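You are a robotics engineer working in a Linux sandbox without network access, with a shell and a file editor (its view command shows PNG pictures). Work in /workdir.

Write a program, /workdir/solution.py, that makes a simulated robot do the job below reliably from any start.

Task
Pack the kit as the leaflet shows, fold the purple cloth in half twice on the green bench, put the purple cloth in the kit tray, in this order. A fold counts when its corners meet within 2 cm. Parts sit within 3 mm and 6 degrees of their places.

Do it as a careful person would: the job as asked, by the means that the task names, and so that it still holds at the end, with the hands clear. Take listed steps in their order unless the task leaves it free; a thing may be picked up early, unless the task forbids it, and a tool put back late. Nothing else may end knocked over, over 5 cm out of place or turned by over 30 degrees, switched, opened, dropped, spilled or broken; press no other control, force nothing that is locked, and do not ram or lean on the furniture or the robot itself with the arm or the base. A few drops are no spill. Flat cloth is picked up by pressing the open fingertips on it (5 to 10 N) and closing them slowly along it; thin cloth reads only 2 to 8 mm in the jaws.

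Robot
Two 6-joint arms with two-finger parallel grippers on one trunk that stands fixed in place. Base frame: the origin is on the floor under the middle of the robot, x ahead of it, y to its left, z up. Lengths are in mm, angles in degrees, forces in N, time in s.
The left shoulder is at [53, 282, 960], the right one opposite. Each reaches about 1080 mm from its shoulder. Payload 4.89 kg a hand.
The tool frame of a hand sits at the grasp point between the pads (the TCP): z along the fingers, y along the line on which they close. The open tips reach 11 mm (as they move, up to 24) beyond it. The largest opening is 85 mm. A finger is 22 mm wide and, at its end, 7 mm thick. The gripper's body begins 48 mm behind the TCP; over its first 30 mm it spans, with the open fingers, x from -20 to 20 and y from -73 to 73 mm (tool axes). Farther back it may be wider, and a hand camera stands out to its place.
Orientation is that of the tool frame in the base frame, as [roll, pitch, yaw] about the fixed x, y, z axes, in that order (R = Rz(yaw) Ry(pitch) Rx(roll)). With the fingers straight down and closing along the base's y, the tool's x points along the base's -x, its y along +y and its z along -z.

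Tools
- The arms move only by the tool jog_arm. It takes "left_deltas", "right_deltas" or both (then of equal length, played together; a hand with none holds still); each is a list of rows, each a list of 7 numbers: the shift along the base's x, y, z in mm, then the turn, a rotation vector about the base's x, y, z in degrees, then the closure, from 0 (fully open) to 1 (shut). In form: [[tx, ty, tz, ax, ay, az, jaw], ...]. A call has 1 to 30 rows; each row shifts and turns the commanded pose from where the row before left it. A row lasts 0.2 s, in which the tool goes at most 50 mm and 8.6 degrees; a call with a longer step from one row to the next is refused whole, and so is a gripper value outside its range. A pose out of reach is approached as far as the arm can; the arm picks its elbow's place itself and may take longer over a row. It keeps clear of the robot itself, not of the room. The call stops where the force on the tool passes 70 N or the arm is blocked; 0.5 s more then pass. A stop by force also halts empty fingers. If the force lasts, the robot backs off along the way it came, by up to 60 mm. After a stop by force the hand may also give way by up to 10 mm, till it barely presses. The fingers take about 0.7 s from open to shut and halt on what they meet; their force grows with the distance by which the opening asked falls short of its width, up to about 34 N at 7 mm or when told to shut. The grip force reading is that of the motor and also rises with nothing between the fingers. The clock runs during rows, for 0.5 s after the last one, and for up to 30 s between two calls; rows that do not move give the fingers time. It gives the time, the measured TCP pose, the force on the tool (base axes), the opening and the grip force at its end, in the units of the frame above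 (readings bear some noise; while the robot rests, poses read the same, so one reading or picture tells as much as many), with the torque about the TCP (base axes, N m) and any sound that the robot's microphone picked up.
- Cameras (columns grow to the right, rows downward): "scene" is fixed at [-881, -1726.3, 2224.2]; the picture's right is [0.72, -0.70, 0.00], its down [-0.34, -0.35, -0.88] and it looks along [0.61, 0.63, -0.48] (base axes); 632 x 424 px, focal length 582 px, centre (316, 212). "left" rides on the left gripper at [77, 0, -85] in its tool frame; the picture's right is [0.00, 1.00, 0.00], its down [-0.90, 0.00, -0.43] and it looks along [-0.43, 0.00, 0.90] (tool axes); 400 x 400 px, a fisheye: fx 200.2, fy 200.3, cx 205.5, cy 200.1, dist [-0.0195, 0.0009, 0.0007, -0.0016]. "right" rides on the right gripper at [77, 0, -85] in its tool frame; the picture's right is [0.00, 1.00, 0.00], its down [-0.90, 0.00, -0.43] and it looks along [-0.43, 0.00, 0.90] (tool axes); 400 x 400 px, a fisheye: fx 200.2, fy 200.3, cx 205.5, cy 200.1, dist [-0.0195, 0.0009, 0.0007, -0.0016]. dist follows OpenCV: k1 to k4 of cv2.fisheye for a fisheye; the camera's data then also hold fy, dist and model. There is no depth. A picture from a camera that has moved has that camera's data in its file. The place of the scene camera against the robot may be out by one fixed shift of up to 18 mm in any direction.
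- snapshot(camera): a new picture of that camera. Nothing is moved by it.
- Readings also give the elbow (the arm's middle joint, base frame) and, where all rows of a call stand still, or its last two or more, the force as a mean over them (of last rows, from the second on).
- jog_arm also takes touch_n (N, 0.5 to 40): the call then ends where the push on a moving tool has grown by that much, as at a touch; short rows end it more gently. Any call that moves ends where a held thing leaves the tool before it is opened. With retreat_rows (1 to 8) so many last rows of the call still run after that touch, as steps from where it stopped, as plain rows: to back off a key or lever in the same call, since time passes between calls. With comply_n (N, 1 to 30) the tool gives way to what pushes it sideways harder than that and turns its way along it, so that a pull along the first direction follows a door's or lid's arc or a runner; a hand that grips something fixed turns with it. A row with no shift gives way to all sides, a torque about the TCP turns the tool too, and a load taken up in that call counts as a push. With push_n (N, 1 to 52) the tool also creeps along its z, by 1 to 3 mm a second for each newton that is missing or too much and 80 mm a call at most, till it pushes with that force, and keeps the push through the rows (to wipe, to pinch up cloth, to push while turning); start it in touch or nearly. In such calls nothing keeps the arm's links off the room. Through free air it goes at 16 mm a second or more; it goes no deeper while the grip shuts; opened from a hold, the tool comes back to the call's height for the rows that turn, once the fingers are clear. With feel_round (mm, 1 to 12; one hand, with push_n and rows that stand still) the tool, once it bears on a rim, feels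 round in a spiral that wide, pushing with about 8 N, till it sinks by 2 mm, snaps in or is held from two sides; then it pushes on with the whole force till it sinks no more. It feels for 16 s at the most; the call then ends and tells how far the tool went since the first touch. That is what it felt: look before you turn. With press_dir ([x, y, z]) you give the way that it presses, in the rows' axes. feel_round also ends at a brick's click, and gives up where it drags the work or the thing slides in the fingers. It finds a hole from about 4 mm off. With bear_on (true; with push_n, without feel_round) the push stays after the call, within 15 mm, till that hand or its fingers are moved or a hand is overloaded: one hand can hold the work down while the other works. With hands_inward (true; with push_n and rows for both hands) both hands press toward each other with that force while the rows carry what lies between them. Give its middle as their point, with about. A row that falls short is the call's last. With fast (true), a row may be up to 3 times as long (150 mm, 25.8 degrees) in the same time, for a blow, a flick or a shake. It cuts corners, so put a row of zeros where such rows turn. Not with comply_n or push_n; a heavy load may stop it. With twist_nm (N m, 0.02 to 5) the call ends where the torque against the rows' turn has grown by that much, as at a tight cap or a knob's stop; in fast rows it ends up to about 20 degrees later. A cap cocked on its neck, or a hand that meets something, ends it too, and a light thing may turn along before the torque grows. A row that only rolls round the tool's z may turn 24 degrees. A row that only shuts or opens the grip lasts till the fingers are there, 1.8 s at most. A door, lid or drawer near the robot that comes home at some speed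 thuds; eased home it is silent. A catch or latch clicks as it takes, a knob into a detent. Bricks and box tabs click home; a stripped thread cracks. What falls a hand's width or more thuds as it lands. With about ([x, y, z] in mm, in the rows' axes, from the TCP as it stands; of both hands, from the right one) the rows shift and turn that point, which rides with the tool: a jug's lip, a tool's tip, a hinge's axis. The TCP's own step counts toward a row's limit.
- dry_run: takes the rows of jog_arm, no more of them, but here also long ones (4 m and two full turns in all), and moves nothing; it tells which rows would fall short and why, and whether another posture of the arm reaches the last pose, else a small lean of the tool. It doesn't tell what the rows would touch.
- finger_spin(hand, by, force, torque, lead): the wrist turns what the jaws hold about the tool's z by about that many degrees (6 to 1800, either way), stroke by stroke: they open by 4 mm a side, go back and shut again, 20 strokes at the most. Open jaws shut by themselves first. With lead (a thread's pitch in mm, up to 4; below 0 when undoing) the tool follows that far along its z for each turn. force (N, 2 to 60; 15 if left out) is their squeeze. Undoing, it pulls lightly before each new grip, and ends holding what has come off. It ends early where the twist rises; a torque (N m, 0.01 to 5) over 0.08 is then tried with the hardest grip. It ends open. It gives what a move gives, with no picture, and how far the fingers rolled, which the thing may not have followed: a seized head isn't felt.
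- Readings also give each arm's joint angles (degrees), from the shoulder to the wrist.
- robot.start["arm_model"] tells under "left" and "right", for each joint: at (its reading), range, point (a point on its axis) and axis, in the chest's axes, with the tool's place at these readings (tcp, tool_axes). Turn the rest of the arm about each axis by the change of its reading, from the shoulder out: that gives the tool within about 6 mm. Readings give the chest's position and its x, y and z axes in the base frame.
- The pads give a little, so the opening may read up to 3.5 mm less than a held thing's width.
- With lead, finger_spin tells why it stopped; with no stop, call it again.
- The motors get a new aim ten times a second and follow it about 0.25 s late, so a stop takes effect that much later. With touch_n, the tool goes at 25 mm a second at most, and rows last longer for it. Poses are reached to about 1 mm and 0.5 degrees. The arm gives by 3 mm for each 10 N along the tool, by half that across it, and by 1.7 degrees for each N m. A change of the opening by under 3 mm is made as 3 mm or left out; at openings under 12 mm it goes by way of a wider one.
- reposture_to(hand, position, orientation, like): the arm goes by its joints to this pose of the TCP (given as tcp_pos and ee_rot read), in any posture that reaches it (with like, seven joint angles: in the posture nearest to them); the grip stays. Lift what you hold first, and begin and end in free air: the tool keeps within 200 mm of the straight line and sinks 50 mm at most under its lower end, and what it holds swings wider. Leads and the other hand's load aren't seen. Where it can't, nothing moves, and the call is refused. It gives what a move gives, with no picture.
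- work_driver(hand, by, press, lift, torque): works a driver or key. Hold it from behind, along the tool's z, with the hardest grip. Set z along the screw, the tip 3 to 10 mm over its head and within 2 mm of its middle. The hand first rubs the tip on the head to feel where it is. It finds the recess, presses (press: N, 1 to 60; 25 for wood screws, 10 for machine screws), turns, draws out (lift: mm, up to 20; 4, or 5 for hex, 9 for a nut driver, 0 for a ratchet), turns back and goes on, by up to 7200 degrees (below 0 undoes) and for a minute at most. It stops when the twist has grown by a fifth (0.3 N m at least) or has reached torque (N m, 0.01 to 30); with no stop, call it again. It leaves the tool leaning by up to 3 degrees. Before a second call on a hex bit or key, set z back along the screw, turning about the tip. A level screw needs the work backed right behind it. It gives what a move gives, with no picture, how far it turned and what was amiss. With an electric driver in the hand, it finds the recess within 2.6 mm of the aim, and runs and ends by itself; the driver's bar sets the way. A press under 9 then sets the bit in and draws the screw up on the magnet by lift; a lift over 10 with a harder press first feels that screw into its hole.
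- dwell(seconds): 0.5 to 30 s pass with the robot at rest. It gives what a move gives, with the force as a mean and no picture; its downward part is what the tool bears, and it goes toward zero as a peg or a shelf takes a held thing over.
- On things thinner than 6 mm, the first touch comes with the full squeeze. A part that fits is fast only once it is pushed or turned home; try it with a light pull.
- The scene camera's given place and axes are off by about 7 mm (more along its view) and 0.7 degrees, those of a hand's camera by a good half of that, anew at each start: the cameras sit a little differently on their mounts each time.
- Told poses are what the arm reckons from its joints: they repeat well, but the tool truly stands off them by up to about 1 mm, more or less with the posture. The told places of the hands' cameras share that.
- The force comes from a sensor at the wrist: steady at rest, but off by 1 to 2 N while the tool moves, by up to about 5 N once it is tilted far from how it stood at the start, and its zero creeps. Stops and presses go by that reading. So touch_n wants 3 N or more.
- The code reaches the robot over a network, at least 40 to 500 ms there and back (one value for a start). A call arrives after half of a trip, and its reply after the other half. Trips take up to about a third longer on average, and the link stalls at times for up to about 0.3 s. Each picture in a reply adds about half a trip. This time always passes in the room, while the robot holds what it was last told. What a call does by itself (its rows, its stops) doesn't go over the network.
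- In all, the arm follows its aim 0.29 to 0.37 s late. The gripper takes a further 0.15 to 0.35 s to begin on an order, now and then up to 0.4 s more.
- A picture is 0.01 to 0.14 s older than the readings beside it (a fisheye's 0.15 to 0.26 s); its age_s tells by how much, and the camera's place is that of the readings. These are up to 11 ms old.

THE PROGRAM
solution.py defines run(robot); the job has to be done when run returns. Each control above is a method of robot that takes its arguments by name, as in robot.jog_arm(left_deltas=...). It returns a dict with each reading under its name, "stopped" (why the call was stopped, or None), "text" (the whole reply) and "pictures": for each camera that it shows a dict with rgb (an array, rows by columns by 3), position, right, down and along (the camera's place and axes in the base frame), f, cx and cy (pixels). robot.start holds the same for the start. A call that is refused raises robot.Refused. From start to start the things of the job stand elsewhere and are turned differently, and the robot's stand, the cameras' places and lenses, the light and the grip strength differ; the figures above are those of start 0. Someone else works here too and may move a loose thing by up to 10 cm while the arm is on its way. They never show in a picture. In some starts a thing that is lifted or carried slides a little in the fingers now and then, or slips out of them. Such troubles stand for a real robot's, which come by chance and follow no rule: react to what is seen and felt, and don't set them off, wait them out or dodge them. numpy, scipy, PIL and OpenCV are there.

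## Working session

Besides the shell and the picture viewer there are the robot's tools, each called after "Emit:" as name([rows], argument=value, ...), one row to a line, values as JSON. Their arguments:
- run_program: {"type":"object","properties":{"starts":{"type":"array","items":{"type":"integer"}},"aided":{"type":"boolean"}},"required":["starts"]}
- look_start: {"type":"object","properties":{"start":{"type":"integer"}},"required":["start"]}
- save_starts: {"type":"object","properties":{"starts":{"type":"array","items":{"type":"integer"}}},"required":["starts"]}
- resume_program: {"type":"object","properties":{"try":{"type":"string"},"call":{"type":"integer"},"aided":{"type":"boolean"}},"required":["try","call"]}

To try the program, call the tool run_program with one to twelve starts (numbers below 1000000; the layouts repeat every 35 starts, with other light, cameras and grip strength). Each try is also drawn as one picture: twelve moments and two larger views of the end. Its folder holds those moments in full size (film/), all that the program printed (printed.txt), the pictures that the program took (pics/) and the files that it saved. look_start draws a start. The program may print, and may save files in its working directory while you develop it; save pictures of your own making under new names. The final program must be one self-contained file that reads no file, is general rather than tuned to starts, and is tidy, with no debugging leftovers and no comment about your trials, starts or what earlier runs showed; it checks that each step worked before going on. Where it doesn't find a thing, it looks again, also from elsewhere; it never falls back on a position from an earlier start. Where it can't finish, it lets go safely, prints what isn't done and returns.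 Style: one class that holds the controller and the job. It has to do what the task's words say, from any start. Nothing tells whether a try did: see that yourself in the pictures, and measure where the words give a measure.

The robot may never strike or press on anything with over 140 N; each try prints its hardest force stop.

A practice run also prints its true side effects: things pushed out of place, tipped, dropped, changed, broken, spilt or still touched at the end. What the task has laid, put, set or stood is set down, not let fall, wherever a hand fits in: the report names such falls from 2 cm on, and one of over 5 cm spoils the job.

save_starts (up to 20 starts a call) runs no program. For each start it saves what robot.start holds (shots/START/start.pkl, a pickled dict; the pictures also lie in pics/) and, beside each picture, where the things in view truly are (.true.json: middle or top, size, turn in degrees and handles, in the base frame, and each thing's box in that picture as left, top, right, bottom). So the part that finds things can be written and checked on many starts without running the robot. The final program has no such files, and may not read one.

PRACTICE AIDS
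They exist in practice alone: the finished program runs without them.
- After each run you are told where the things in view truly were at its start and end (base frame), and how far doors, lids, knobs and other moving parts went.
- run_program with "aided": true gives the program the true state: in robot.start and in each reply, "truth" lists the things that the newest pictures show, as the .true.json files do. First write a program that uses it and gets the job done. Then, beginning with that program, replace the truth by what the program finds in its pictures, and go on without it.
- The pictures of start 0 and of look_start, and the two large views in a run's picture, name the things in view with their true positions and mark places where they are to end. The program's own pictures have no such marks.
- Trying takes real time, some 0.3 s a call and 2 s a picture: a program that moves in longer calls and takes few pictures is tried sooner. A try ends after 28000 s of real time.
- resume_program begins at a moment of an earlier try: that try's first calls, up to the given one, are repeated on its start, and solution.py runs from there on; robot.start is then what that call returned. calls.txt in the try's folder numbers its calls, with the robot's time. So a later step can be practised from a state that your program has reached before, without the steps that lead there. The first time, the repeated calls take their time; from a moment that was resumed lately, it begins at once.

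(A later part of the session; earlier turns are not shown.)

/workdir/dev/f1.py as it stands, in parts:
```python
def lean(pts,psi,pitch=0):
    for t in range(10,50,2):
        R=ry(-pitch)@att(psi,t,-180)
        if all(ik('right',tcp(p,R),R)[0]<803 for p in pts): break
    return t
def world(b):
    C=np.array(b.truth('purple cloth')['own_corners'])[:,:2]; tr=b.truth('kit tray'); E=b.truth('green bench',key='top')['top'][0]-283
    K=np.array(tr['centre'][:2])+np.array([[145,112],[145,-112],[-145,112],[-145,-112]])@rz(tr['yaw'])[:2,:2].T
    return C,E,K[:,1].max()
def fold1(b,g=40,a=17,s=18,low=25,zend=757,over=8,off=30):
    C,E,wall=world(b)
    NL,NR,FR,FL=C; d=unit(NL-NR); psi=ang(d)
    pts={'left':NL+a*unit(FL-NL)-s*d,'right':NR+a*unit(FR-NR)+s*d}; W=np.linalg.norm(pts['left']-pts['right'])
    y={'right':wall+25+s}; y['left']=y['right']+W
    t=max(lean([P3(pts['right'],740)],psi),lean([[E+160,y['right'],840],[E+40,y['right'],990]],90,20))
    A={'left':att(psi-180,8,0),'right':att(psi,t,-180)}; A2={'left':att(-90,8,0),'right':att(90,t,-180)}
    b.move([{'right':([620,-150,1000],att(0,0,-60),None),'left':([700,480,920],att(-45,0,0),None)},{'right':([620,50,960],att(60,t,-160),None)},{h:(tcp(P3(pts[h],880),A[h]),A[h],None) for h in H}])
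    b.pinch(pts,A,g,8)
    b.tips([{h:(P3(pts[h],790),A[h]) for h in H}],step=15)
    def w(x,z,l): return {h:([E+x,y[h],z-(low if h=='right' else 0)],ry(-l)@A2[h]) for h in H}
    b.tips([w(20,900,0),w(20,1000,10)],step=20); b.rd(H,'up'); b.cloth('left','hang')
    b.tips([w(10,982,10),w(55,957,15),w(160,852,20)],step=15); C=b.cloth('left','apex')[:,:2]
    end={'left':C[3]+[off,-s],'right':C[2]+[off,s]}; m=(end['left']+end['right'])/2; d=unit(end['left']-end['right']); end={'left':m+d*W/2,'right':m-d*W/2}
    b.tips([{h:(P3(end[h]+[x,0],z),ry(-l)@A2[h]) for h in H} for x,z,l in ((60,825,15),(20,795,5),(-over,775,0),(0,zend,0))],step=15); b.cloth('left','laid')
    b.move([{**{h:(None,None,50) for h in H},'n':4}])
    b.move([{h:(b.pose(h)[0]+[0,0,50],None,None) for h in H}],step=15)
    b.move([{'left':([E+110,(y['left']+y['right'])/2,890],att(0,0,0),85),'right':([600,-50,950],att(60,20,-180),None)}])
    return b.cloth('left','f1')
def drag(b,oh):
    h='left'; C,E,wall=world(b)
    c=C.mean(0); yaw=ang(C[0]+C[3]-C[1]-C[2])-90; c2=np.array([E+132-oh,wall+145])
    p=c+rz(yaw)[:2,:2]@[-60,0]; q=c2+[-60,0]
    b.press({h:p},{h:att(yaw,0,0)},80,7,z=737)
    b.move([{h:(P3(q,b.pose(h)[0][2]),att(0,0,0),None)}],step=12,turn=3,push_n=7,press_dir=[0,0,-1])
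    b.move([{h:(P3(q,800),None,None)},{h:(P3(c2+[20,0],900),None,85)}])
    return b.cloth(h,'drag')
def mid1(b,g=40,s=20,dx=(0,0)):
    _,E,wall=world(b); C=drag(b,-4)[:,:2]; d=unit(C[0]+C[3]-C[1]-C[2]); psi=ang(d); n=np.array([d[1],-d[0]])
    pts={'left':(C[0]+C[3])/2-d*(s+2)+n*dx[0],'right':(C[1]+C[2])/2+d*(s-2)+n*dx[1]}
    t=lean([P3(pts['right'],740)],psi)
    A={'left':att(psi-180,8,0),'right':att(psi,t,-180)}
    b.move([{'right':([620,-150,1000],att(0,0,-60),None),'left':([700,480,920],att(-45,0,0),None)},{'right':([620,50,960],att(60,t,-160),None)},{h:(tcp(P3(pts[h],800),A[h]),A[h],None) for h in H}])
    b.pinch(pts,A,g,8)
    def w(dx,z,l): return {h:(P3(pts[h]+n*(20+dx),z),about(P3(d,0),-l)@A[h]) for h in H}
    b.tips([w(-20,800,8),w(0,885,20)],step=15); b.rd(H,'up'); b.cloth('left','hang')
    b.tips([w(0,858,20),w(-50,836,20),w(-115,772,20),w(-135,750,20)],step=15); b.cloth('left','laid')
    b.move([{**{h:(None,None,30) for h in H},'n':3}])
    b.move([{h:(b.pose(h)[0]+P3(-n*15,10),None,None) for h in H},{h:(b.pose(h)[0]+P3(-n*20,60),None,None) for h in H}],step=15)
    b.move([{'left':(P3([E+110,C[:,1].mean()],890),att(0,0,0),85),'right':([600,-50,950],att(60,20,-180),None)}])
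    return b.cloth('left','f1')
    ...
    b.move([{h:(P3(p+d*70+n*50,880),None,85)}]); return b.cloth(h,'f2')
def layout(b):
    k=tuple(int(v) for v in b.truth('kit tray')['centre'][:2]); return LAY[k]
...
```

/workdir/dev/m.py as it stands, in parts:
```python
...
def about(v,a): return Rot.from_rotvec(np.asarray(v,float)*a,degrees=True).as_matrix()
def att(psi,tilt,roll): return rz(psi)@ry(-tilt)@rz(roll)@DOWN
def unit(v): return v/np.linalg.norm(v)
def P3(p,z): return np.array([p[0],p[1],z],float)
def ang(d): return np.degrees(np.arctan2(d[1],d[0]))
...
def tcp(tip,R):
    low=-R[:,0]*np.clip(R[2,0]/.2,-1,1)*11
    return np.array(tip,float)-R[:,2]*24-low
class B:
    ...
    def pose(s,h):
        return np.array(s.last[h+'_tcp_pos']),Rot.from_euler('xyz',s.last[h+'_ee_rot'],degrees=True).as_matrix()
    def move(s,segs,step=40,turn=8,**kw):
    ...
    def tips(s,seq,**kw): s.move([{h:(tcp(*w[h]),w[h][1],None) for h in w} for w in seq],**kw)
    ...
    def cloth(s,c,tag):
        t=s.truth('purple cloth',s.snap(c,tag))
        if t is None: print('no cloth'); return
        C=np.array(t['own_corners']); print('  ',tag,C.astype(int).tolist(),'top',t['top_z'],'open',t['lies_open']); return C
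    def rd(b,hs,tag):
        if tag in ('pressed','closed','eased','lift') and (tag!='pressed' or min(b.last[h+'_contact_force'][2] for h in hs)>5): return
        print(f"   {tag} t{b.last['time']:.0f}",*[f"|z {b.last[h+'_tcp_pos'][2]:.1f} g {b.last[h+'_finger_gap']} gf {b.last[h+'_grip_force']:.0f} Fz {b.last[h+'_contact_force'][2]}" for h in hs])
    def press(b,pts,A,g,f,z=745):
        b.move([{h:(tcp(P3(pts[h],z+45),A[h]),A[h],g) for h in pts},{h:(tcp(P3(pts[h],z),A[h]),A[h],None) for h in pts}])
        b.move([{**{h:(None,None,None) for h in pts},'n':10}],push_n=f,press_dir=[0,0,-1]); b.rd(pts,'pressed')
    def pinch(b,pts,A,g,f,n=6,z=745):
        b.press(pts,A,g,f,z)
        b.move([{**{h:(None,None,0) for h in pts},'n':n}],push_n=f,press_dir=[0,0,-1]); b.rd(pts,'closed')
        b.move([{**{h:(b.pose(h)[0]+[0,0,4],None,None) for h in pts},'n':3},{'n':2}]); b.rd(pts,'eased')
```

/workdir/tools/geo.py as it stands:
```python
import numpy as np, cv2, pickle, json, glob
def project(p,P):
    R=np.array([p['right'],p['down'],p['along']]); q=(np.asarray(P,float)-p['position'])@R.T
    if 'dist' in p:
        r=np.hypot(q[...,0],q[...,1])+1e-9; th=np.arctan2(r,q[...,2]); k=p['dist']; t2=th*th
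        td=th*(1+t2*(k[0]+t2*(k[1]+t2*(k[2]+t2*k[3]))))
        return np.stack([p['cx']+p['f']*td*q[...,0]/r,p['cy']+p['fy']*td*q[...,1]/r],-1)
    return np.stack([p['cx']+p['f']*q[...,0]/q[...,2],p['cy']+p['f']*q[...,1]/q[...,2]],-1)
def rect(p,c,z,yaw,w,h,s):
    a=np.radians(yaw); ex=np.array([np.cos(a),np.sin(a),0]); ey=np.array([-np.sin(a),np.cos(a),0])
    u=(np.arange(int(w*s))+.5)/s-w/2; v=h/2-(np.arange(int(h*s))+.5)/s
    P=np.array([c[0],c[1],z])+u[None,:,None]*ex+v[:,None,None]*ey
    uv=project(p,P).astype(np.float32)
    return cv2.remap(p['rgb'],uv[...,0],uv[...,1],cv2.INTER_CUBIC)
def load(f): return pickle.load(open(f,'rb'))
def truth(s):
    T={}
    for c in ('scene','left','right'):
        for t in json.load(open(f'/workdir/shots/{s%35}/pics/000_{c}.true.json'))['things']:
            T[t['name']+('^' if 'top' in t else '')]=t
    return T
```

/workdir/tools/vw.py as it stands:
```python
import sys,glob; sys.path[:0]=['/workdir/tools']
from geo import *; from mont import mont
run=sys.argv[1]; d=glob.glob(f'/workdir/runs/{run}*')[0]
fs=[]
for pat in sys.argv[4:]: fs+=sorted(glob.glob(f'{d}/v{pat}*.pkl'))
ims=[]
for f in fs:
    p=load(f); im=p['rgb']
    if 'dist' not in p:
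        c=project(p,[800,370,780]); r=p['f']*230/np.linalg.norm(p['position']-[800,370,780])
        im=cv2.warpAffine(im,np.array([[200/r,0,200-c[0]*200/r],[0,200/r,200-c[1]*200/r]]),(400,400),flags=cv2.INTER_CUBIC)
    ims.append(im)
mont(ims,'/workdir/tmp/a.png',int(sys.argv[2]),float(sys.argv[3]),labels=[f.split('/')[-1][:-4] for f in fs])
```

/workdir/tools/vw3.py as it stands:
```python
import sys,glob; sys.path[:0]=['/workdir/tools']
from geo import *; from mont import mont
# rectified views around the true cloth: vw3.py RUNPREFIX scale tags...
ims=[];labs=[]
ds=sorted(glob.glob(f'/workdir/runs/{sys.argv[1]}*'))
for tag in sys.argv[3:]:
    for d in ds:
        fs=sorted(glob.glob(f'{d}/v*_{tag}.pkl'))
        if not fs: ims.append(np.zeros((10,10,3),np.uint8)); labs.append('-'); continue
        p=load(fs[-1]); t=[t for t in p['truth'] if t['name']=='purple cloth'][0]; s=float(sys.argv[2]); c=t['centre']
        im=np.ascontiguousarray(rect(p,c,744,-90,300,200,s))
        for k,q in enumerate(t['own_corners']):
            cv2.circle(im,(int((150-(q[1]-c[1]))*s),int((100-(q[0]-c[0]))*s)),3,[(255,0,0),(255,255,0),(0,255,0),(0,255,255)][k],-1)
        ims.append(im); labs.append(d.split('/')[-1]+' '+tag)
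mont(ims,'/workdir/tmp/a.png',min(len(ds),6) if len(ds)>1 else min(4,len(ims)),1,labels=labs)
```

Emit:
resume_program(try="014_start15", call=30, aided=true)

```text
start 15: the program ran to its end; ended at 102 s after 15 calls; force stops 0; side effects: none; picture: runs/020_start15/film.png
truly, at the start (base frame, mm): kit tray middle [786.0, 93.0, 769.0], turned -96.0 degrees; short black spool middle [821.0, -85.0, 766.0], turned -88.0 degrees; short red spool middle [838.0, -143.0, 766.0], turned -128.0 degrees; short teal spool middle [864.0, -218.0, 766.0], turned -126.0 degrees; short purple spool middle [752.0, -92.0, 766.0], turned 22.0 degrees; short white spool middle [763.0, -200.0, 766.0], turned -75.0 degrees; yellow bead tube middle [888.0, -75.0, 768.0], turned -151.0 degrees; pink bead tube middle [704.0, -178.0, 768.0], turned 28.0 degrees; blue bead tube middle [669.0, -292.0, 768.0], turned 60.0 degrees; orange bead tube middle [683.0, -82.0, 768.0], turned 161.0 degrees; green bead tube middle [795.0, -254.0, 768.0], turned 145.0 degrees; purple cloth middle [808.0, 392.0, 741.0], its own corners [[674.0, 534.0, 741.0], [666.0, 274.0, 741.0], [929.0, 259.0, 741.0], [938.0, 517.0, 741.0]], 100% lying open; green bench top [875.0, 310.0, 740.0], turned -90.0 degrees; kit tray top [727.0, 99.0, 745.0], turned -96.0 degrees; class kit leaflet middle [1053.0, -50.0, 873.0], turned -90.0 degrees
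truly, at the end (base frame, mm): kit tray middle [786.0, 93.0, 769.0], turned -96.0 degrees; short black spool middle [821.0, -85.0, 766.0], turned -88.0 degrees; short red spool middle [838.0, -143.0, 766.0], turned -128.0 degrees; short teal spool middle [864.0, -218.0, 766.0], turned -126.0 degrees; short purple spool middle [752.0, -92.0, 766.0], turned 22.0 degrees; short white spool middle [763.0, -200.0, 766.0], turned -75.0 degrees; yellow bead tube middle [888.0, -75.0, 768.0], turned -151.0 degrees; pink bead tube middle [704.0, -178.0, 768.0], turned 28.0 degrees; blue bead tube middle [669.0, -292.0, 768.0], turned 60.0 degrees; orange bead tube middle [683.0, -82.0, 768.0], turned 161.0 degrees; green bead tube middle [795.0, -254.0, 768.0], turned 145.0 degrees; purple cloth middle [726.0, 111.0, 753.0], its own corners [[774.0, 49.0, 745.0], [769.0, 58.0, 772.0], [778.0, 53.0, 759.0], [782.0, 55.0, 758.0]], 24% lying open; green bench top [875.0, 310.0, 740.0], turned -90.0 degrees; kit tray top [727.0, 99.0, 745.0], turned -96.0 degrees; class kit leaflet middle [1053.0, -50.0, 873.0], turned -90.0 degrees
   s [[793, 443, 746], [766, 420, 756], [771, 420, 744], [765, 419, 742]] top 763.0 open 0.26
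   got t79 |z 767.5 g 10.5 gf 28 Fz 1.5
   got [[790, 446, 747], [759, 429, 757], [766, 426, 744], [761, 425, 742]] top 776.0 open 0.21
   up t83 |z 928.2 g 10.5 gf 28 Fz 1.5
   hang3 [[747, 474, 773], [746, 409, 824], [762, 421, 816], [758, 438, 810]] top 924.0 open 0.1
   laid3 [[774, 49, 745], [769, 60, 771], [778, 53, 758], [782, 55, 757]] top 782.0 open 0.23
   f3 [[774, 49, 745], [769, 58, 772], [778, 53, 759], [782, 55, 758]] top 776.0 open 0.24
```

```bash
cd /workdir; python tools/vw.py 020_start15 5 .8 '00[1-5]'; cp tmp/a.png tmp/b.png; python - <<'E'
from PIL import Image
a=Image.open('/workdir/runs/020_start15/film.png'); print(a.size)
E
```

```text
(1280, 1000)
```

View /workdir/tmp/b.png

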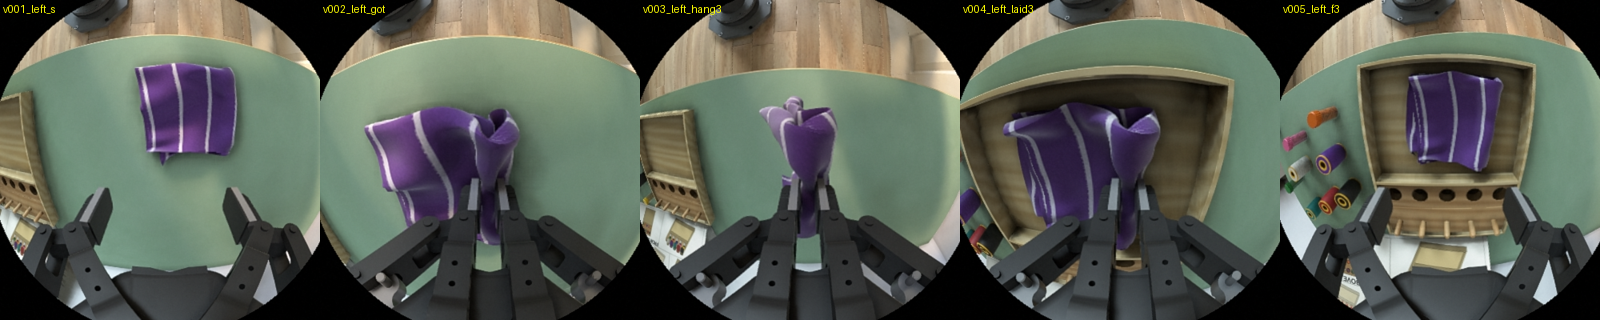

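```bash
cd /workdir; python - <<'E'
s=open('dev/f1.py').read()
i=s.index('def fold1(b'); j=s.index('def drag'); k=s.index('def mid1'); l=s.index('def layout')
open('dev/w.py','w').write(s[:i]+s[j:k]+s[l:])
E
cat > dev/c13.py <<'E'
def flip(b,sw,g=40,a=16,s=18,short=42,zend=747,op=30):
    C,E,wall=world(b)
    NL,NR,FR,FL=C; d=unit(NL-NR); psi=ang(d)
    pts={'left':NL+a*unit(FL-NL)-s*d,'right':NR+a*unit(FR-NR)+s*d}; W=np.linalg.norm(pts['left']-pts['right'])
    y={'right':wall+18+s}; y['left']=y['right']+W
    t=lean([P3(pts['right'],740)],psi); t2=max(t,lean([[E+190,y['right'],740]],90))
    A={'left':att(psi-180,8,0),'right':att(psi,t,-180)}; A1={'left':att(-90,8,0),'right':att(90,t,-180)}
    b.move([{'right':([620,-150,1000],att(0,0,-60),None),'left':([700,480,920],att(-45,0,0),None)},{'right':([620,50,960],att(60,t,-160),None)},{h:(tcp(P3(pts[h],880),A[h]),A[h],None) for h in H}])
    b.pinch(pts,A,g,8)
    b.tips([{h:(P3(pts[h]-[10,0],765),A[h]) for h in H},{h:([E-50,y[h],800],A1[h]) for h in H}],step=15)
    C=b.cloth('right','d')[:,:2]; far={'left':C[3]+[0,-s],'right':C[2]+[0,s]}; seq=[]
    R=(264-short)/2-7
    for u in np.linspace(.3,1,8):
        seq.append({h:([far[h][0]-short-R-R*np.cos(np.pi*u),y[h]+(far[h][1]-y[h])*u,zend+.8*R*np.sin(np.pi*u)],A1[h] if h=='left' else att(90,t+(t2-t)*min(1,u*1.3),-180)) for h in H})
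    b.tips(seq,step=15); b.cloth('left','laid')
    b.move([{**{h:(None,None,op) for h in H},'n':3}])
    b.move([{h:(b.pose(h)[0]+np.array(w)*[1,1 if h=='left' else -1,1],None,None) for h in H} for w in sw],step=10)
    b.move([{'left':([E+110,(y['left']+y['right'])/2,890],att(0,0,0),85),'right':([600,-50,950],att(60,20,-180),None)}])
    return b.cloth('left','f1')
def mid1(b,g=32,s=20,dx=(0,0),pitch=45):
    _,E,wall=world(b); C=drag(b,-4)[:,:2]; d=unit(C[0]+C[3]-C[1]-C[2]); psi=ang(d); n=np.array([d[1],-d[0]])
    pts={'left':(C[0]+C[3])/2-d*(s+2)+n*dx[0],'right':(C[1]+C[2])/2+d*(s-2)+n*dx[1]}
    t=lean([P3(pts['right'],740)],psi)
    A={'left':att(psi-180,8,0),'right':att(psi,t,-180)}
    b.move([{'right':([620,-150,1000],att(0,0,-60),None),'left':([700,480,920],att(-45,0,0),None)},{'right':([620,50,960],att(60,t,-160),None)},{h:(tcp(P3(pts[h],800),A[h]),A[h],None) for h in H}])
    b.pinch(pts,A,g,8)
    def w(dx,z,l): return {h:(P3(pts[h]+n*(30+dx),z),about(P3(d,0),-l)@A[h]) for h in H}
    b.tips([w(-30,760,0)],step=15); D=b.cloth('left','bite')[:,:2]; print('     moved',((D-C)@n).round())
    b.tips([w(-20,800,8),w(0,885,20)],step=15); b.cloth('left','hang')
    b.tips([w(0,858,20),w(-50,836,30),w(-115,772,pitch),w(-135,750,pitch)],step=15); b.cloth('left','laid')
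    b.move([{**{h:(None,None,16) for h in H},'n':2}])
    b.move([{h:(b.pose(h)[0]+P3(-n*25,6),None,None) for h in H},{h:(b.pose(h)[0]+P3(-n*40,60),None,None) for h in H}],step=15)
    b.move([{'left':(P3([E+110,C[:,1].mean()],890),att(0,0,0),85),'right':([600,-50,950],att(60,20,-180),None)}])
    return b.cloth('left','f1')
def fold2(b,C,side,g=40,bias=0,inn=50,pitch=35):
    h='left'; C=C[:,:2]; d=unit(C[0]+C[3]-C[1]-C[2]); n=np.array([d[1],-d[0]]); A=att(ang(n),0,0)
    p=C.mean(0)+n*inn*side+d*bias
    b.pinch({h:p},{h:A},g,9,z=746); b.tips([{h:(P3(p,760),A)}],step=15); b.rd([h],'up'); D=b.cloth(h,'bite2')[:,:2]; print('     moved',((D-C)@d).round(),'dist',((D-p)@d).round())
    p=p+n*25
    b.tips([{h:(P3(p,885),A)}],step=15); b.cloth(h,'hang2')
    b.tips([{h:(P3(p+d*x,z),about(P3(n,0),-l)@A)} for x,z,l in ((-10,885,0),(-20,852,5),(35,832,15),(105,772,pitch),(125,752,pitch))],step=15)
    b.move([{h:(None,None,20),'n':2}]); q=b.pose(h)[0]
    b.move([{h:(q+P3(d*25,8),None,None)},{h:(q+P3(d*35,50),None,None)}],step=15)
    b.move([{h:(P3(p+d*70+n*50,880),A,85)}]); return b.cloth(h,'f2')
def run(robot):
    b=B(robot); k=layout(b)
    if k in (15,10,14):
        sw={15:[[50,0,0],[60,0,40]],10:[[45,12,3],[55,15,40]],14:[[50,0,6],[60,0,40]]}[k]
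        C=flip(b,sw); fold2(b,C,-1)
    else:
        C=mid1(b,**{16:dict(),21:dict(dx=(4,4),s=14),22:dict(dx=(-4,-4),s=14)}[k]); fold2(b,C,-1,bias=-4)
E
cat dev/m.py dev/w.py dev/c13.py > solution.py; python -c "
exec(open('/workdir/dev/m.py').read())
print((about([1,0,0],-35)@att(0,0,0))[:,2].round(2), (about([0,1,0],-35)@att(0,0,0))[:,2].round(2))"
```

```text
[ 0.   -0.57 -0.82] [ 0.57  0.   -0.82]
```

Emit:
run_program(starts=[15,10,14,16,21,22], aided=true)

```text
start 15: the program ran to its end; ended at 62 s after 26 calls; force stops 0; side effects: none; picture: runs/021_start15/film.png
truly, at the start (base frame, mm): kit tray middle [786.0, 93.0, 769.0], turned -96.0 degrees; short black spool middle [821.0, -85.0, 766.0], turned -88.0 degrees; short red spool middle [838.0, -143.0, 766.0], turned -128.0 degrees; short teal spool middle [864.0, -218.0, 766.0], turned -126.0 degrees; short purple spool middle [752.0, -92.0, 766.0], turned 22.0 degrees; short white spool middle [763.0, -200.0, 766.0], turned -75.0 degrees; yellow bead tube middle [888.0, -75.0, 768.0], turned -151.0 degrees; pink bead tube middle [704.0, -178.0, 768.0], turned 28.0 degrees; blue bead tube middle [669.0, -292.0, 768.0], turned 60.0 degrees; orange bead tube middle [683.0, -82.0, 768.0], turned 161.0 degrees; green bead tube middle [795.0, -254.0, 768.0], turned 145.0 degrees; purple cloth middle [808.0, 392.0, 741.0], its own corners [[674.0, 534.0, 741.0], [666.0, 274.0, 741.0], [929.0, 259.0, 741.0], [938.0, 517.0, 741.0]], 100% lying open; green bench top [875.0, 310.0, 740.0], turned -90.0 degrees; kit tray top [727.0, 99.0, 745.0], turned -96.0 degrees; class kit leaflet middle [1053.0, -50.0, 873.0], turned -90.0 degrees
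truly, at the end (base frame, mm): kit tray middle [786.0, 93.0, 769.0], turned -96.0 degrees; short black spool middle [821.0, -85.0, 766.0], turned -88.0 degrees; short red spool middle [838.0, -143.0, 766.0], turned -128.0 degrees; short teal spool middle [864.0, -218.0, 766.0], turned -126.0 degrees; short purple spool middle [752.0, -92.0, 766.0], turned 22.0 degrees; short white spool middle [763.0, -200.0, 766.0], turned -75.0 degrees; yellow bead tube middle [888.0, -75.0, 768.0], turned -151.0 degrees; pink bead tube middle [704.0, -178.0, 768.0], turned 28.0 degrees; orange bead tube middle [683.0, -82.0, 768.0], turned 161.0 degrees; green bead tube middle [795.0, -254.0, 768.0], turned 145.0 degrees; purple cloth middle [711.0, 461.0, 747.0], its own corners [[746.0, 438.0, 741.0], [762.0, 397.0, 769.0], [754.0, 383.0, 741.0], [764.0, 406.0, 748.0]], 28% lying open; green bench top [875.0, 310.0, 740.0], turned -90.0 degrees; kit tray top [727.0, 99.0, 745.0], turned -96.0 degrees
   d [[541, 527, 799], [536, 276, 791], [740, 253, 741], [746, 512, 741]] top 810.0 open 0.85
   laid [[703, 512, 746], [686, 264, 744], [725, 251, 741], [734, 509, 741]] top 761.0 open 0.5
   f1 [[750, 504, 752], [717, 265, 767], [725, 250, 741], [735, 509, 741]] top 767.0 open 0.52
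   up t48 |z 783.4 g 2.4 gf 31 Fz 0.9
   bite2 [[758, 476, 752], [720, 285, 767], [729, 268, 741], [742, 483, 741]] top 791.0 open 0.44
     moved [-27.  20.  18. -25.] dist [  96.  -98. -114.  102.]
   hang2 [[761, 424, 800], [739, 342, 783], [750, 376, 760], [767, 393, 785]] top 906.0 open 0.11
   f2 [[746, 438, 741], [762, 397, 769], [754, 383, 741], [764, 406, 748]] top 769.0 open 0.28

start 10: the program ran to its end; ended at 59 s after 26 calls; force stops 0; side effects: none; picture: runs/021_start10/film.png
truly, at the start (base frame, mm): kit tray middle [791.0, 38.0, 769.0], turned -93.0 degrees; short black spool middle [895.0, -338.0, 766.0], turned 108.0 degrees; short red spool middle [867.0, -175.0, 766.0], turned 143.0 degrees; short teal spool middle [695.0, -344.0, 766.0], turned 77.0 degrees; short purple spool middle [648.0, -268.0, 766.0], turned 132.0 degrees; short white spool middle [841.0, -240.0, 766.0], turned 33.0 degrees; yellow bead tube middle [751.0, -342.0, 768.0], turned 59.0 degrees; pink bead tube middle [799.0, -136.0, 768.0], turned 101.0 degrees; blue bead tube middle [728.0, -138.0, 768.0], turned -158.0 degrees; orange bead tube middle [622.0, -151.0, 768.0], turned 170.0 degrees; green bead tube middle [780.0, -206.0, 768.0], turned 111.0 degrees; purple cloth middle [824.0, 363.0, 741.0], its own corners [[697.0, 511.0, 741.0], [677.0, 252.0, 741.0], [939.0, 225.0, 741.0], [960.0, 484.0, 741.0]], 100% lying open; green bench top [875.0, 260.0, 740.0], turned -90.0 degrees; kit tray top [732.0, 41.0, 745.0], turned -93.0 degrees
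truly, at the end (base frame, mm): kit tray middle [791.0, 38.0, 769.0], turned -93.0 degrees; short black spool middle [895.0, -338.0, 766.0], turned 108.0 degrees; short red spool middle [867.0, -175.0, 766.0], turned 143.0 degrees; short white spool middle [841.0, -240.0, 766.0], turned 33.0 degrees; yellow bead tube middle [751.0, -342.0, 768.0], turned 59.0 degrees; pink bead tube middle [799.0, -136.0, 768.0], turned 101.0 degrees; blue bead tube middle [728.0, -138.0, 768.0], turned -158.0 degrees; orange bead tube middle [622.0, -151.0, 768.0], turned 170.0 degrees; green bead tube middle [780.0, -206.0, 768.0], turned 111.0 degrees; purple cloth middle [704.0, 383.0, 752.0], its own corners [[783.0, 357.0, 742.0], [780.0, 346.0, 749.0], [700.0, 256.0, 747.0], [647.0, 429.0, 741.0]], 31% lying open; green bench top [875.0, 260.0, 740.0], turned -90.0 degrees; kit tray top [732.0, 41.0, 745.0], turned -93.0 degrees
   d [[539, 466, 799], [531, 219, 792], [747, 202, 741], [743, 461, 741]] top 809.0 open 0.85
   laid [[698, 461, 746], [693, 217, 743], [742, 201, 741], [725, 460, 741]] top 762.0 open 0.48
   f1 [[740, 457, 754], [766, 212, 753], [742, 200, 741], [725, 460, 741]] top 755.0 open 0.52
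   up t47 |z 783.4 g 1.7 gf 30 Fz -0.5
   bite2 [[745, 440, 753], [769, 229, 752], [747, 213, 741], [729, 445, 741]] top 777.0 open 0.46
     moved [-17.  17.  13. -15.] dist [ 107. -105. -119.  114.]
   hang2 [[762, 360, 771], [767, 308, 774], [707, 227, 741], [664, 424, 741]] top 897.0 open 0.19
   f2 [[783, 357, 742], [780, 346, 749], [700, 256, 747], [647, 429, 741]] top 786.0 open 0.31

start 14: the program ran to its end; ended at 58 s after 26 calls; force stops 0; side effects: none; picture: runs/021_start14/film.png
truly, at the start (base frame, mm): kit tray middle [772.0, 44.0, 769.0], turned -100.0 degrees; short black spool middle [847.0, -203.0, 766.0], turned 176.0 degrees; short red spool middle [694.0, -265.0, 766.0], turned 50.0 degrees; short teal spool middle [904.0, -302.0, 766.0], turned -45.0 degrees; short purple spool middle [842.0, -143.0, 766.0], turned -133.0 degrees; short white spool middle [654.0, -327.0, 766.0], turned 8.0 degrees; yellow bead tube middle [749.0, -264.0, 768.0], turned 109.0 degrees; pink bead tube middle [798.0, -281.0, 768.0], turned -26.0 degrees; blue bead tube middle [760.0, -161.0, 768.0], turned -152.0 degrees; orange bead tube middle [675.0, -194.0, 768.0], turned 180.0 degrees; green bead tube middle [748.0, -218.0, 768.0], turned -75.0 degrees; purple cloth middle [783.0, 332.0, 741.0], its own corners [[637.0, 463.0, 741.0], [650.0, 203.0, 741.0], [914.0, 210.0, 741.0], [902.0, 470.0, 741.0]], 100% lying open; green bench top [875.0, 260.0, 740.0], turned -90.0 degrees; kit tray top [714.0, 54.0, 745.0], turned -100.0 degrees
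truly, at the end (base frame, mm): kit tray middle [772.0, 44.0, 769.0], turned -100.0 degrees; short black spool middle [847.0, -203.0, 766.0], turned 176.0 degrees; short red spool middle [694.0, -265.0, 766.0], turned 50.0 degrees; short teal spool middle [904.0, -302.0, 766.0], turned -45.0 degrees; short purple spool middle [842.0, -143.0, 766.0], turned -133.0 degrees; short white spool middle [654.0, -327.0, 766.0], turned 8.0 degrees; yellow bead tube middle [749.0, -264.0, 768.0], turned 109.0 degrees; pink bead tube middle [798.0, -281.0, 768.0], turned -26.0 degrees; blue bead tube middle [760.0, -161.0, 768.0], turned -152.0 degrees; orange bead tube middle [675.0, -194.0, 768.0], turned 180.0 degrees; green bead tube middle [748.0, -218.0, 768.0], turned -75.0 degrees; purple cloth middle [713.0, 420.0, 746.0], its own corners [[801.0, 389.0, 741.0], [780.0, 353.0, 746.0], [746.0, 339.0, 741.0], [762.0, 366.0, 741.0]], 31% lying open; green bench top [875.0, 260.0, 740.0], turned -90.0 degrees; kit tray top [714.0, 54.0, 745.0], turned -100.0 degrees
   d [[540, 481, 799], [539, 226, 795], [741, 212, 741], [745, 473, 741]] top 810.0 open 0.83
   laid [[702, 470, 746], [699, 215, 742], [731, 211, 741], [725, 470, 741]] top 766.0 open 0.47
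   f1 [[748, 463, 752], [719, 219, 765], [732, 208, 741], [725, 468, 741]] top 765.0 open 0.52
   up t46 |z 783.2 g 2.9 gf 25 Fz -1.3
   bite2 [[753, 436, 751], [748, 234, 756], [728, 225, 741], [734, 441, 741]] top 795.0 open 0.43
     moved [-27.  16.  17. -27.] dist [  97. -105. -115.  102.]
   hang2 [[783, 365, 801], [745, 291, 777], [738, 323, 759], [763, 339, 784]] top 907.0 open 0.11
   f2 [[801, 389, 741], [780, 353, 746], [746, 339, 741], [762, 366, 741]] top 767.0 open 0.31

start 16: the program ran to its end; ended at 66 s after 33 calls; force stops 0; side effects: none; picture: runs/021_start16/film.png
truly, at the start (base frame, mm): kit tray middle [771.0, 57.0, 769.0], turned -93.0 degrees; short black spool middle [679.0, -389.0, 766.0], turned -165.0 degrees; short red spool middle [847.0, -363.0, 766.0], turned -14.0 degrees; short teal spool middle [888.0, -219.0, 766.0], turned 130.0 degrees; short purple spool middle [709.0, -250.0, 766.0], turned -6.0 degrees; short white spool middle [763.0, -189.0, 766.0], turned 174.0 degrees; yellow bead tube middle [875.0, -96.0, 768.0], turned 176.0 degrees; pink bead tube middle [765.0, -124.0, 768.0], turned -41.0 degrees; blue bead tube middle [656.0, -328.0, 768.0], turned 0.0 degrees; orange bead tube middle [819.0, -274.0, 768.0], turned 81.0 degrees; green bead tube middle [653.0, -129.0, 768.0], turned 29.0 degrees; purple cloth middle [777.0, 360.0, 741.0], its own corners [[657.0, 514.0, 741.0], [624.0, 256.0, 741.0], [884.0, 216.0, 741.0], [917.0, 471.0, 741.0]], 100% lying open; green bench top [875.0, 260.0, 740.0], turned -90.0 degrees; kit tray top [712.0, 60.0, 745.0], turned -93.0 degrees; class kit leaflet middle [1053.0, -100.0, 873.0], turned -90.0 degrees
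truly, at the end (base frame, mm): kit tray middle [771.0, 57.0, 769.0], turned -93.0 degrees; short black spool middle [679.0, -389.0, 766.0], turned -165.0 degrees; short red spool middle [847.0, -363.0, 766.0], turned -14.0 degrees; short teal spool middle [888.0, -219.0, 766.0], turned 130.0 degrees; short purple spool middle [709.0, -250.0, 766.0], turned -6.0 degrees; short white spool middle [763.0, -189.0, 766.0], turned 174.0 degrees; yellow bead tube middle [875.0, -96.0, 768.0], turned 176.0 degrees; pink bead tube middle [765.0, -124.0, 768.0], turned -41.0 degrees; blue bead tube middle [656.0, -328.0, 768.0], turned 0.0 degrees; orange bead tube middle [819.0, -274.0, 768.0], turned 81.0 degrees; green bead tube middle [653.0, -129.0, 768.0], turned 29.0 degrees; purple cloth middle [707.0, 425.0, 749.0], its own corners [[782.0, 367.0, 741.0], [789.0, 400.0, 742.0], [790.0, 385.0, 741.0], [771.0, 394.0, 741.0]], 28% lying open; green bench top [875.0, 260.0, 740.0], turned -90.0 degrees; kit tray top [712.0, 60.0, 745.0], turned -93.0 degrees
   drag [[598, 487, 741], [598, 227, 740], [861, 221, 741], [861, 477, 741]] top 745.0 open 1.0
   bite [[627, 492, 741], [617, 231, 741], [841, 219, 741], [845, 476, 741]] top 774.0 open 0.87
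     moved [ 29.  19. -20. -16.]
   hang [[744, 494, 782], [748, 236, 766], [746, 220, 786], [763, 472, 777]] top 896.0 open 0.14
   laid [[713, 499, 741], [742, 240, 743], [727, 216, 741], [735, 473, 741]] top 760.0 open 0.51
   f1 [[712, 498, 741], [742, 239, 742], [727, 214, 741], [733, 472, 741]] top 762.0 open 0.56
   up t54 |z 783.4 g 2.0 gf 41 Fz -0.6
   bite2 [[725, 477, 741], [753, 263, 744], [743, 238, 741], [741, 449, 741]] top 795.0 open 0.47
     moved [-22.  23.  23. -23.] dist [ 125.  -90. -114.   97.]
   hang2 [[779, 357, 770], [787, 347, 808], [786, 340, 796], [768, 359, 790]] top 914.0 open 0.13
   f2 [[782, 367, 741], [789, 400, 742], [790, 385, 741], [771, 394, 741]] top 779.0 open 0.28

start 21: the program ran to its end; ended at 70 s after 33 calls; force stops 0; side effects: none; picture: runs/021_start21/film.png
truly, at the start (base frame, mm): kit tray middle [772.0, 56.0, 769.0], turned -94.0 degrees; short black spool middle [687.0, -272.0, 766.0], turned 71.0 degrees; short red spool middle [807.0, -346.0, 766.0], turned 11.0 degrees; short teal spool middle [834.0, -208.0, 766.0], turned 9.0 degrees; short purple spool middle [638.0, -180.0, 766.0], turned 80.0 degrees; short white spool middle [645.0, -344.0, 766.0], turned -116.0 degrees; yellow bead tube middle [753.0, -266.0, 768.0], turned -42.0 degrees; pink bead tube middle [795.0, -103.0, 768.0], turned -164.0 degrees; blue bead tube middle [888.0, -270.0, 768.0], turned 97.0 degrees; orange bead tube middle [848.0, -114.0, 768.0], turned 116.0 degrees; green bead tube middle [749.0, -113.0, 768.0], turned 20.0 degrees; purple cloth middle [789.0, 372.0, 741.0], its own corners [[635.0, 491.0, 741.0], [666.0, 233.0, 741.0], [929.0, 259.0, 741.0], [898.0, 516.0, 741.0]], 100%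 lying open; green bench top [875.0, 260.0, 740.0], turned -90.0 degrees; kit tray top [713.0, 61.0, 745.0], turned -94.0 degrees
truly, at the end (base frame, mm): kit tray middle [772.0, 56.0, 769.0], turned -94.0 degrees; short black spool middle [687.0, -272.0, 766.0], turned 71.0 degrees; short red spool middle [807.0, -346.0, 766.0], turned 11.0 degrees; short teal spool middle [834.0, -208.0, 766.0], turned 9.0 degrees; short purple spool middle [638.0, -180.0, 766.0], turned 80.0 degrees; short white spool middle [645.0, -344.0, 766.0], turned -116.0 degrees; yellow bead tube middle [753.0, -266.0, 768.0], turned -42.0 degrees; pink bead tube middle [795.0, -103.0, 768.0], turned -164.0 degrees; blue bead tube middle [888.0, -270.0, 768.0], turned 97.0 degrees; orange bead tube middle [848.0, -114.0, 768.0], turned 116.0 degrees; green bead tube middle [749.0, -113.0, 768.0], turned 20.0 degrees; purple cloth middle [709.0, 405.0, 755.0], its own corners [[675.0, 459.0, 741.0], [706.0, 282.0, 741.0], [782.0, 378.0, 741.0], [756.0, 389.0, 747.0]], 30% lying open; green bench top [875.0, 260.0, 740.0], turned -90.0 degrees; kit tray top [713.0, 61.0, 745.0], turned -94.0 degrees
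   drag [[595, 486, 741], [598, 226, 741], [862, 224, 741], [859, 483, 741]] top 744.0 open 1.0
   bite [[616, 487, 741], [620, 226, 741], [836, 220, 741], [838, 481, 741]] top 771.0 open 0.86
     moved [ 21.  22. -26. -21.]
   hang [[750, 489, 765], [739, 233, 766], [770, 218, 788], [769, 476, 773]] top 895.0 open 0.13
   laid [[743, 489, 741], [747, 228, 741], [733, 220, 741], [737, 480, 742]] top 759.0 open 0.52
   f1 [[744, 490, 741], [743, 229, 741], [731, 222, 741], [738, 481, 742]] top 760.0 open 0.53
   up t56 |z 782.7 g 9.0 gf 25 Fz -0.5
   bite2 [[746, 473, 741], [749, 248, 741], [741, 245, 741], [740, 459, 742]] top 781.0 open 0.44
     moved [-17.  19.  23. -22.] dist [ 122. -103. -106.  108.]
   hang2 [[691, 451, 741], [738, 255, 741], [774, 359, 781], [741, 371, 771]] top 902.0 open 0.19
   f2 [[675, 459, 741], [706, 282, 741], [782, 378, 741], [756, 389, 747]] top 785.0 open 0.3

start 22: the program ran to its end; ended at 82 s after 33 calls; force stops 0; side effects: none; picture: runs/021_start22/film.png
truly, at the start (base frame, mm): kit tray middle [789.0, 42.0, 769.0], turned -92.0 degrees; short black spool middle [701.0, -171.0, 766.0], turned -118.0 degrees; short red spool middle [790.0, -185.0, 766.0], turned -44.0 degrees; short teal spool middle [885.0, -313.0, 766.0], turned 133.0 degrees; short purple spool middle [740.0, -249.0, 766.0], turned 4.0 degrees; short white spool middle [827.0, -249.0, 766.0], turned 83.0 degrees; yellow bead tube middle [772.0, -314.0, 768.0], turned -156.0 degrees; pink bead tube middle [708.0, -324.0, 768.0], turned -134.0 degrees; blue bead tube middle [913.0, -121.0, 768.0], turned 41.0 degrees; orange bead tube middle [800.0, -116.0, 768.0], turned -177.0 degrees; green bead tube middle [888.0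, -185.0, 768.0], turned -43.0 degrees; purple cloth middle [814.0, 339.0, 741.0], its own corners [[677.0, 478.0, 741.0], [675.0, 218.0, 741.0], [938.0, 209.0, 741.0], [942.0, 468.0, 741.0]], 100% lying open; green bench top [875.0, 260.0, 740.0], turned -90.0 degrees; kit tray top [730.0, 44.0, 745.0], turned -92.0 degrees
truly, at the end (base frame, mm): kit tray middle [789.0, 42.0, 769.0], turned -92.0 degrees; short black spool middle [701.0, -171.0, 766.0], turned -118.0 degrees; short red spool middle [790.0, -185.0, 766.0], turned -44.0 degrees; short teal spool middle [885.0, -313.0, 766.0], turned 133.0 degrees; short purple spool middle [740.0, -249.0, 766.0], turned 4.0 degrees; short white spool middle [827.0, -249.0, 766.0], turned 83.0 degrees; yellow bead tube middle [772.0, -314.0, 768.0], turned -156.0 degrees; pink bead tube middle [708.0, -324.0, 768.0], turned -134.0 degrees; blue bead tube middle [913.0, -121.0, 768.0], turned 41.0 degrees; orange bead tube middle [800.0, -116.0, 768.0], turned -177.0 degrees; green bead tube middle [888.0, -185.0, 768.0], turned -43.0 degrees; purple cloth middle [713.0, 403.0, 747.0], its own corners [[778.0, 346.0, 741.0], [794.0, 372.0, 741.0], [802.0, 365.0, 741.0], [781.0, 372.0, 741.0]], 30% lying open; green bench top [875.0, 260.0, 740.0], turned -90.0 degrees; kit tray top [730.0, 44.0, 745.0], turned -92.0 degrees
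   drag [[597, 468, 741], [597, 208, 741], [860, 202, 741], [861, 461, 741]] top 745.0 open 1.0
   bite [[622, 473, 741], [610, 213, 741], [839, 198, 741], [845, 458, 741]] top 770.0 open 0.89
     moved [ 25.  13. -21. -16.]
   hang [[748, 472, 776], [754, 214, 767], [755, 193, 780], [759, 450, 758]] top 894.0 open 0.1
   laid [[724, 474, 741], [737, 214, 742], [729, 194, 741], [746, 453, 741]] top 759.0 open 0.57
   f1 [[726, 472, 741], [737, 211, 742], [730, 192, 741], [747, 451, 741]] top 753.0 open 0.57
   up t68 |z 783.8 g 2.0 gf 27 Fz -0.4
   bite2 [[730, 454, 741], [760, 243, 742], [760, 227, 741], [751, 428, 741]] top 798.0 open 0.49
     moved [-18.  32.  35. -23.] dist [ 126.  -84. -100.  101.]
   hang2 [[772, 352, 769], [774, 350, 800], [779, 348, 790], [772, 359, 793]] top 916.0 open 0.14
   f2 [[778, 346, 741], [794, 372, 741], [802, 365, 741], [781, 372, 741]] top 772.0 open 0.3
```

```bash
cd /workdir; python tools/vw3.py 021 .95 f1 f2
```

```text
(no output)
```

View /workdir/tmp/a.png

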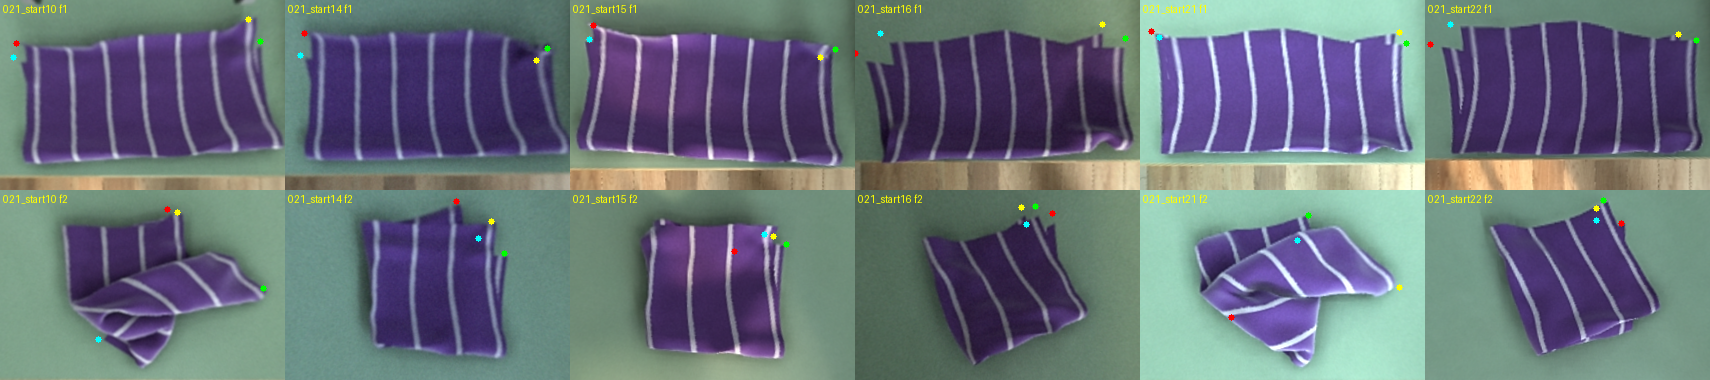

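```bash
cd /workdir; sed -n 10,16p runs/021_start15/calls.txt; cat > dev/c14.py <<'E'
def run(robot):
    b=B(robot); h='left'; C=b.cloth(h,'s')[:,:2]; A=att(0,0,0)
    for k,sg in ((0,-1),(1,1)):
        p=C[k]+[-12,sg*10]
        if k==1:
            b.move([{h:(tcp(P3(p-[40,0],800),A),A,0)},{h:(tcp(P3(p-[40,0],748),A),A,0)},{h:(tcp(P3(p+[15,0],748),A),A,0)}],step=12); p=p+[15,0]
            b.move([{h:(None,None,None),'n':10}],push_n=12,press_dir=[0,0,-1])
        else: b.press({h:p},{h:A},0,12,z=746)
        b.move([{h:(None,None,None),'n':8}],push_n=12,press_dir=[0,0,-1]); b.rd([h],'iron')
        b.move([{h:(tcp(P3(p,800),A),A,0)}]); b.cloth(h,f'iron{k}')
    C=b.cloth(h,'s')[:,:2]; p=C.mean(0)+[-40,0]
    for z in (745,743.5,742):
        b.move([{h:(tcp(P3(p,770),A),A,0)},{h:(tcp(P3(p,z),A),A,0)},{'n':2}],step=10); b.rd([h],f'z{z}')
        b.move([{h:(tcp(P3(p+[15,0],z),A),A,0)},{h:(tcp(P3(p+[15,0],790),A),A,0)}],step=6); b.cloth(h,'slid')
E
cat dev/m.py dev/c14.py > solution.py
```

```text
10 25.9 s jog_arm
11 28.7 s jog_arm
12 32.1 s jog_arm
13 32.3 s snapshot
14 34.1 s jog_arm
15 36.9 s jog_arm
16 44.6 s jog_arm
```

Emit:
resume_program(try="021_start15", call=13, aided=true)

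```text
start 15: the program ran to its end; ended at 76 s after 21 calls; force stops 0; side effects: none; picture: runs/022_start15/film.png
truly, at the start (base frame, mm): kit tray middle [786.0, 93.0, 769.0], turned -96.0 degrees; short black spool middle [821.0, -85.0, 766.0], turned -88.0 degrees; short red spool middle [838.0, -143.0, 766.0], turned -128.0 degrees; short teal spool middle [864.0, -218.0, 766.0], turned -126.0 degrees; short purple spool middle [752.0, -92.0, 766.0], turned 22.0 degrees; short white spool middle [763.0, -200.0, 766.0], turned -75.0 degrees; yellow bead tube middle [888.0, -75.0, 768.0], turned -151.0 degrees; pink bead tube middle [704.0, -178.0, 768.0], turned 28.0 degrees; blue bead tube middle [669.0, -292.0, 768.0], turned 60.0 degrees; orange bead tube middle [683.0, -82.0, 768.0], turned 161.0 degrees; green bead tube middle [795.0, -254.0, 768.0], turned 145.0 degrees; purple cloth middle [808.0, 392.0, 741.0], its own corners [[674.0, 534.0, 741.0], [666.0, 274.0, 741.0], [929.0, 259.0, 741.0], [938.0, 517.0, 741.0]], 100% lying open; green bench top [875.0, 310.0, 740.0], turned -90.0 degrees; kit tray top [727.0, 99.0, 745.0], turned -96.0 degrees; class kit leaflet middle [1053.0, -50.0, 873.0], turned -90.0 degrees
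truly, at the end (base frame, mm): kit tray middle [786.0, 93.0, 769.0], turned -96.0 degrees; short black spool middle [821.0, -85.0, 766.0], turned -88.0 degrees; short red spool middle [838.0, -143.0, 766.0], turned -128.0 degrees; short teal spool middle [864.0, -218.0, 766.0], turned -126.0 degrees; short purple spool middle [752.0, -92.0, 766.0], turned 22.0 degrees; short white spool middle [763.0, -200.0, 766.0], turned -75.0 degrees; yellow bead tube middle [888.0, -75.0, 768.0], turned -151.0 degrees; pink bead tube middle [704.0, -178.0, 768.0], turned 28.0 degrees; orange bead tube middle [683.0, -82.0, 768.0], turned 161.0 degrees; green bead tube middle [795.0, -254.0, 768.0], turned 145.0 degrees; purple cloth middle [681.0, 379.0, 742.0], its own corners [[761.0, 503.0, 747.0], [741.0, 256.0, 751.0], [728.0, 250.0, 741.0], [737.0, 510.0, 741.0]], 52% lying open; green bench top [875.0, 310.0, 740.0], turned -90.0 degrees; kit tray top [727.0, 99.0, 745.0], turned -96.0 degrees
   s [[750, 504, 752], [717, 265, 767], [725, 250, 741], [735, 509, 741]] top 767.0 open 0.52
   iron t41 |z 765.7 g 0.0 gf 25 Fz 13.4
   iron0 [[758, 503, 747], [717, 265, 767], [726, 251, 741], [734, 509, 741]] top 767.0 open 0.52
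   iron t54 |z 765.6 g 0.0 gf 25 Fz 11.8
   iron1 [[758, 503, 747], [738, 257, 751], [726, 251, 741], [734, 509, 741]] top 755.0 open 0.53
   s [[758, 503, 747], [738, 257, 751], [726, 251, 741], [734, 509, 741]] top 755.0 open 0.53
   z745 t60 |z 769.6 g 0.0 gf 25 Fz 1.2
   slid [[758, 503, 747], [738, 257, 751], [726, 251, 741], [734, 509, 741]] top 755.0 open 0.53
   z743.5 t66 |z 767.9 g 0.0 gf 26 Fz 1.2
   slid [[758, 503, 747], [738, 257, 751], [726, 251, 741], [734, 509, 741]] top 755.0 open 0.53
   z742 t72 |z 766.2 g 0.0 gf 25 Fz 1.0
   slid [[761, 503, 747], [741, 256, 751], [728, 250, 741], [737, 510, 741]] top 755.0 open 0.52
```

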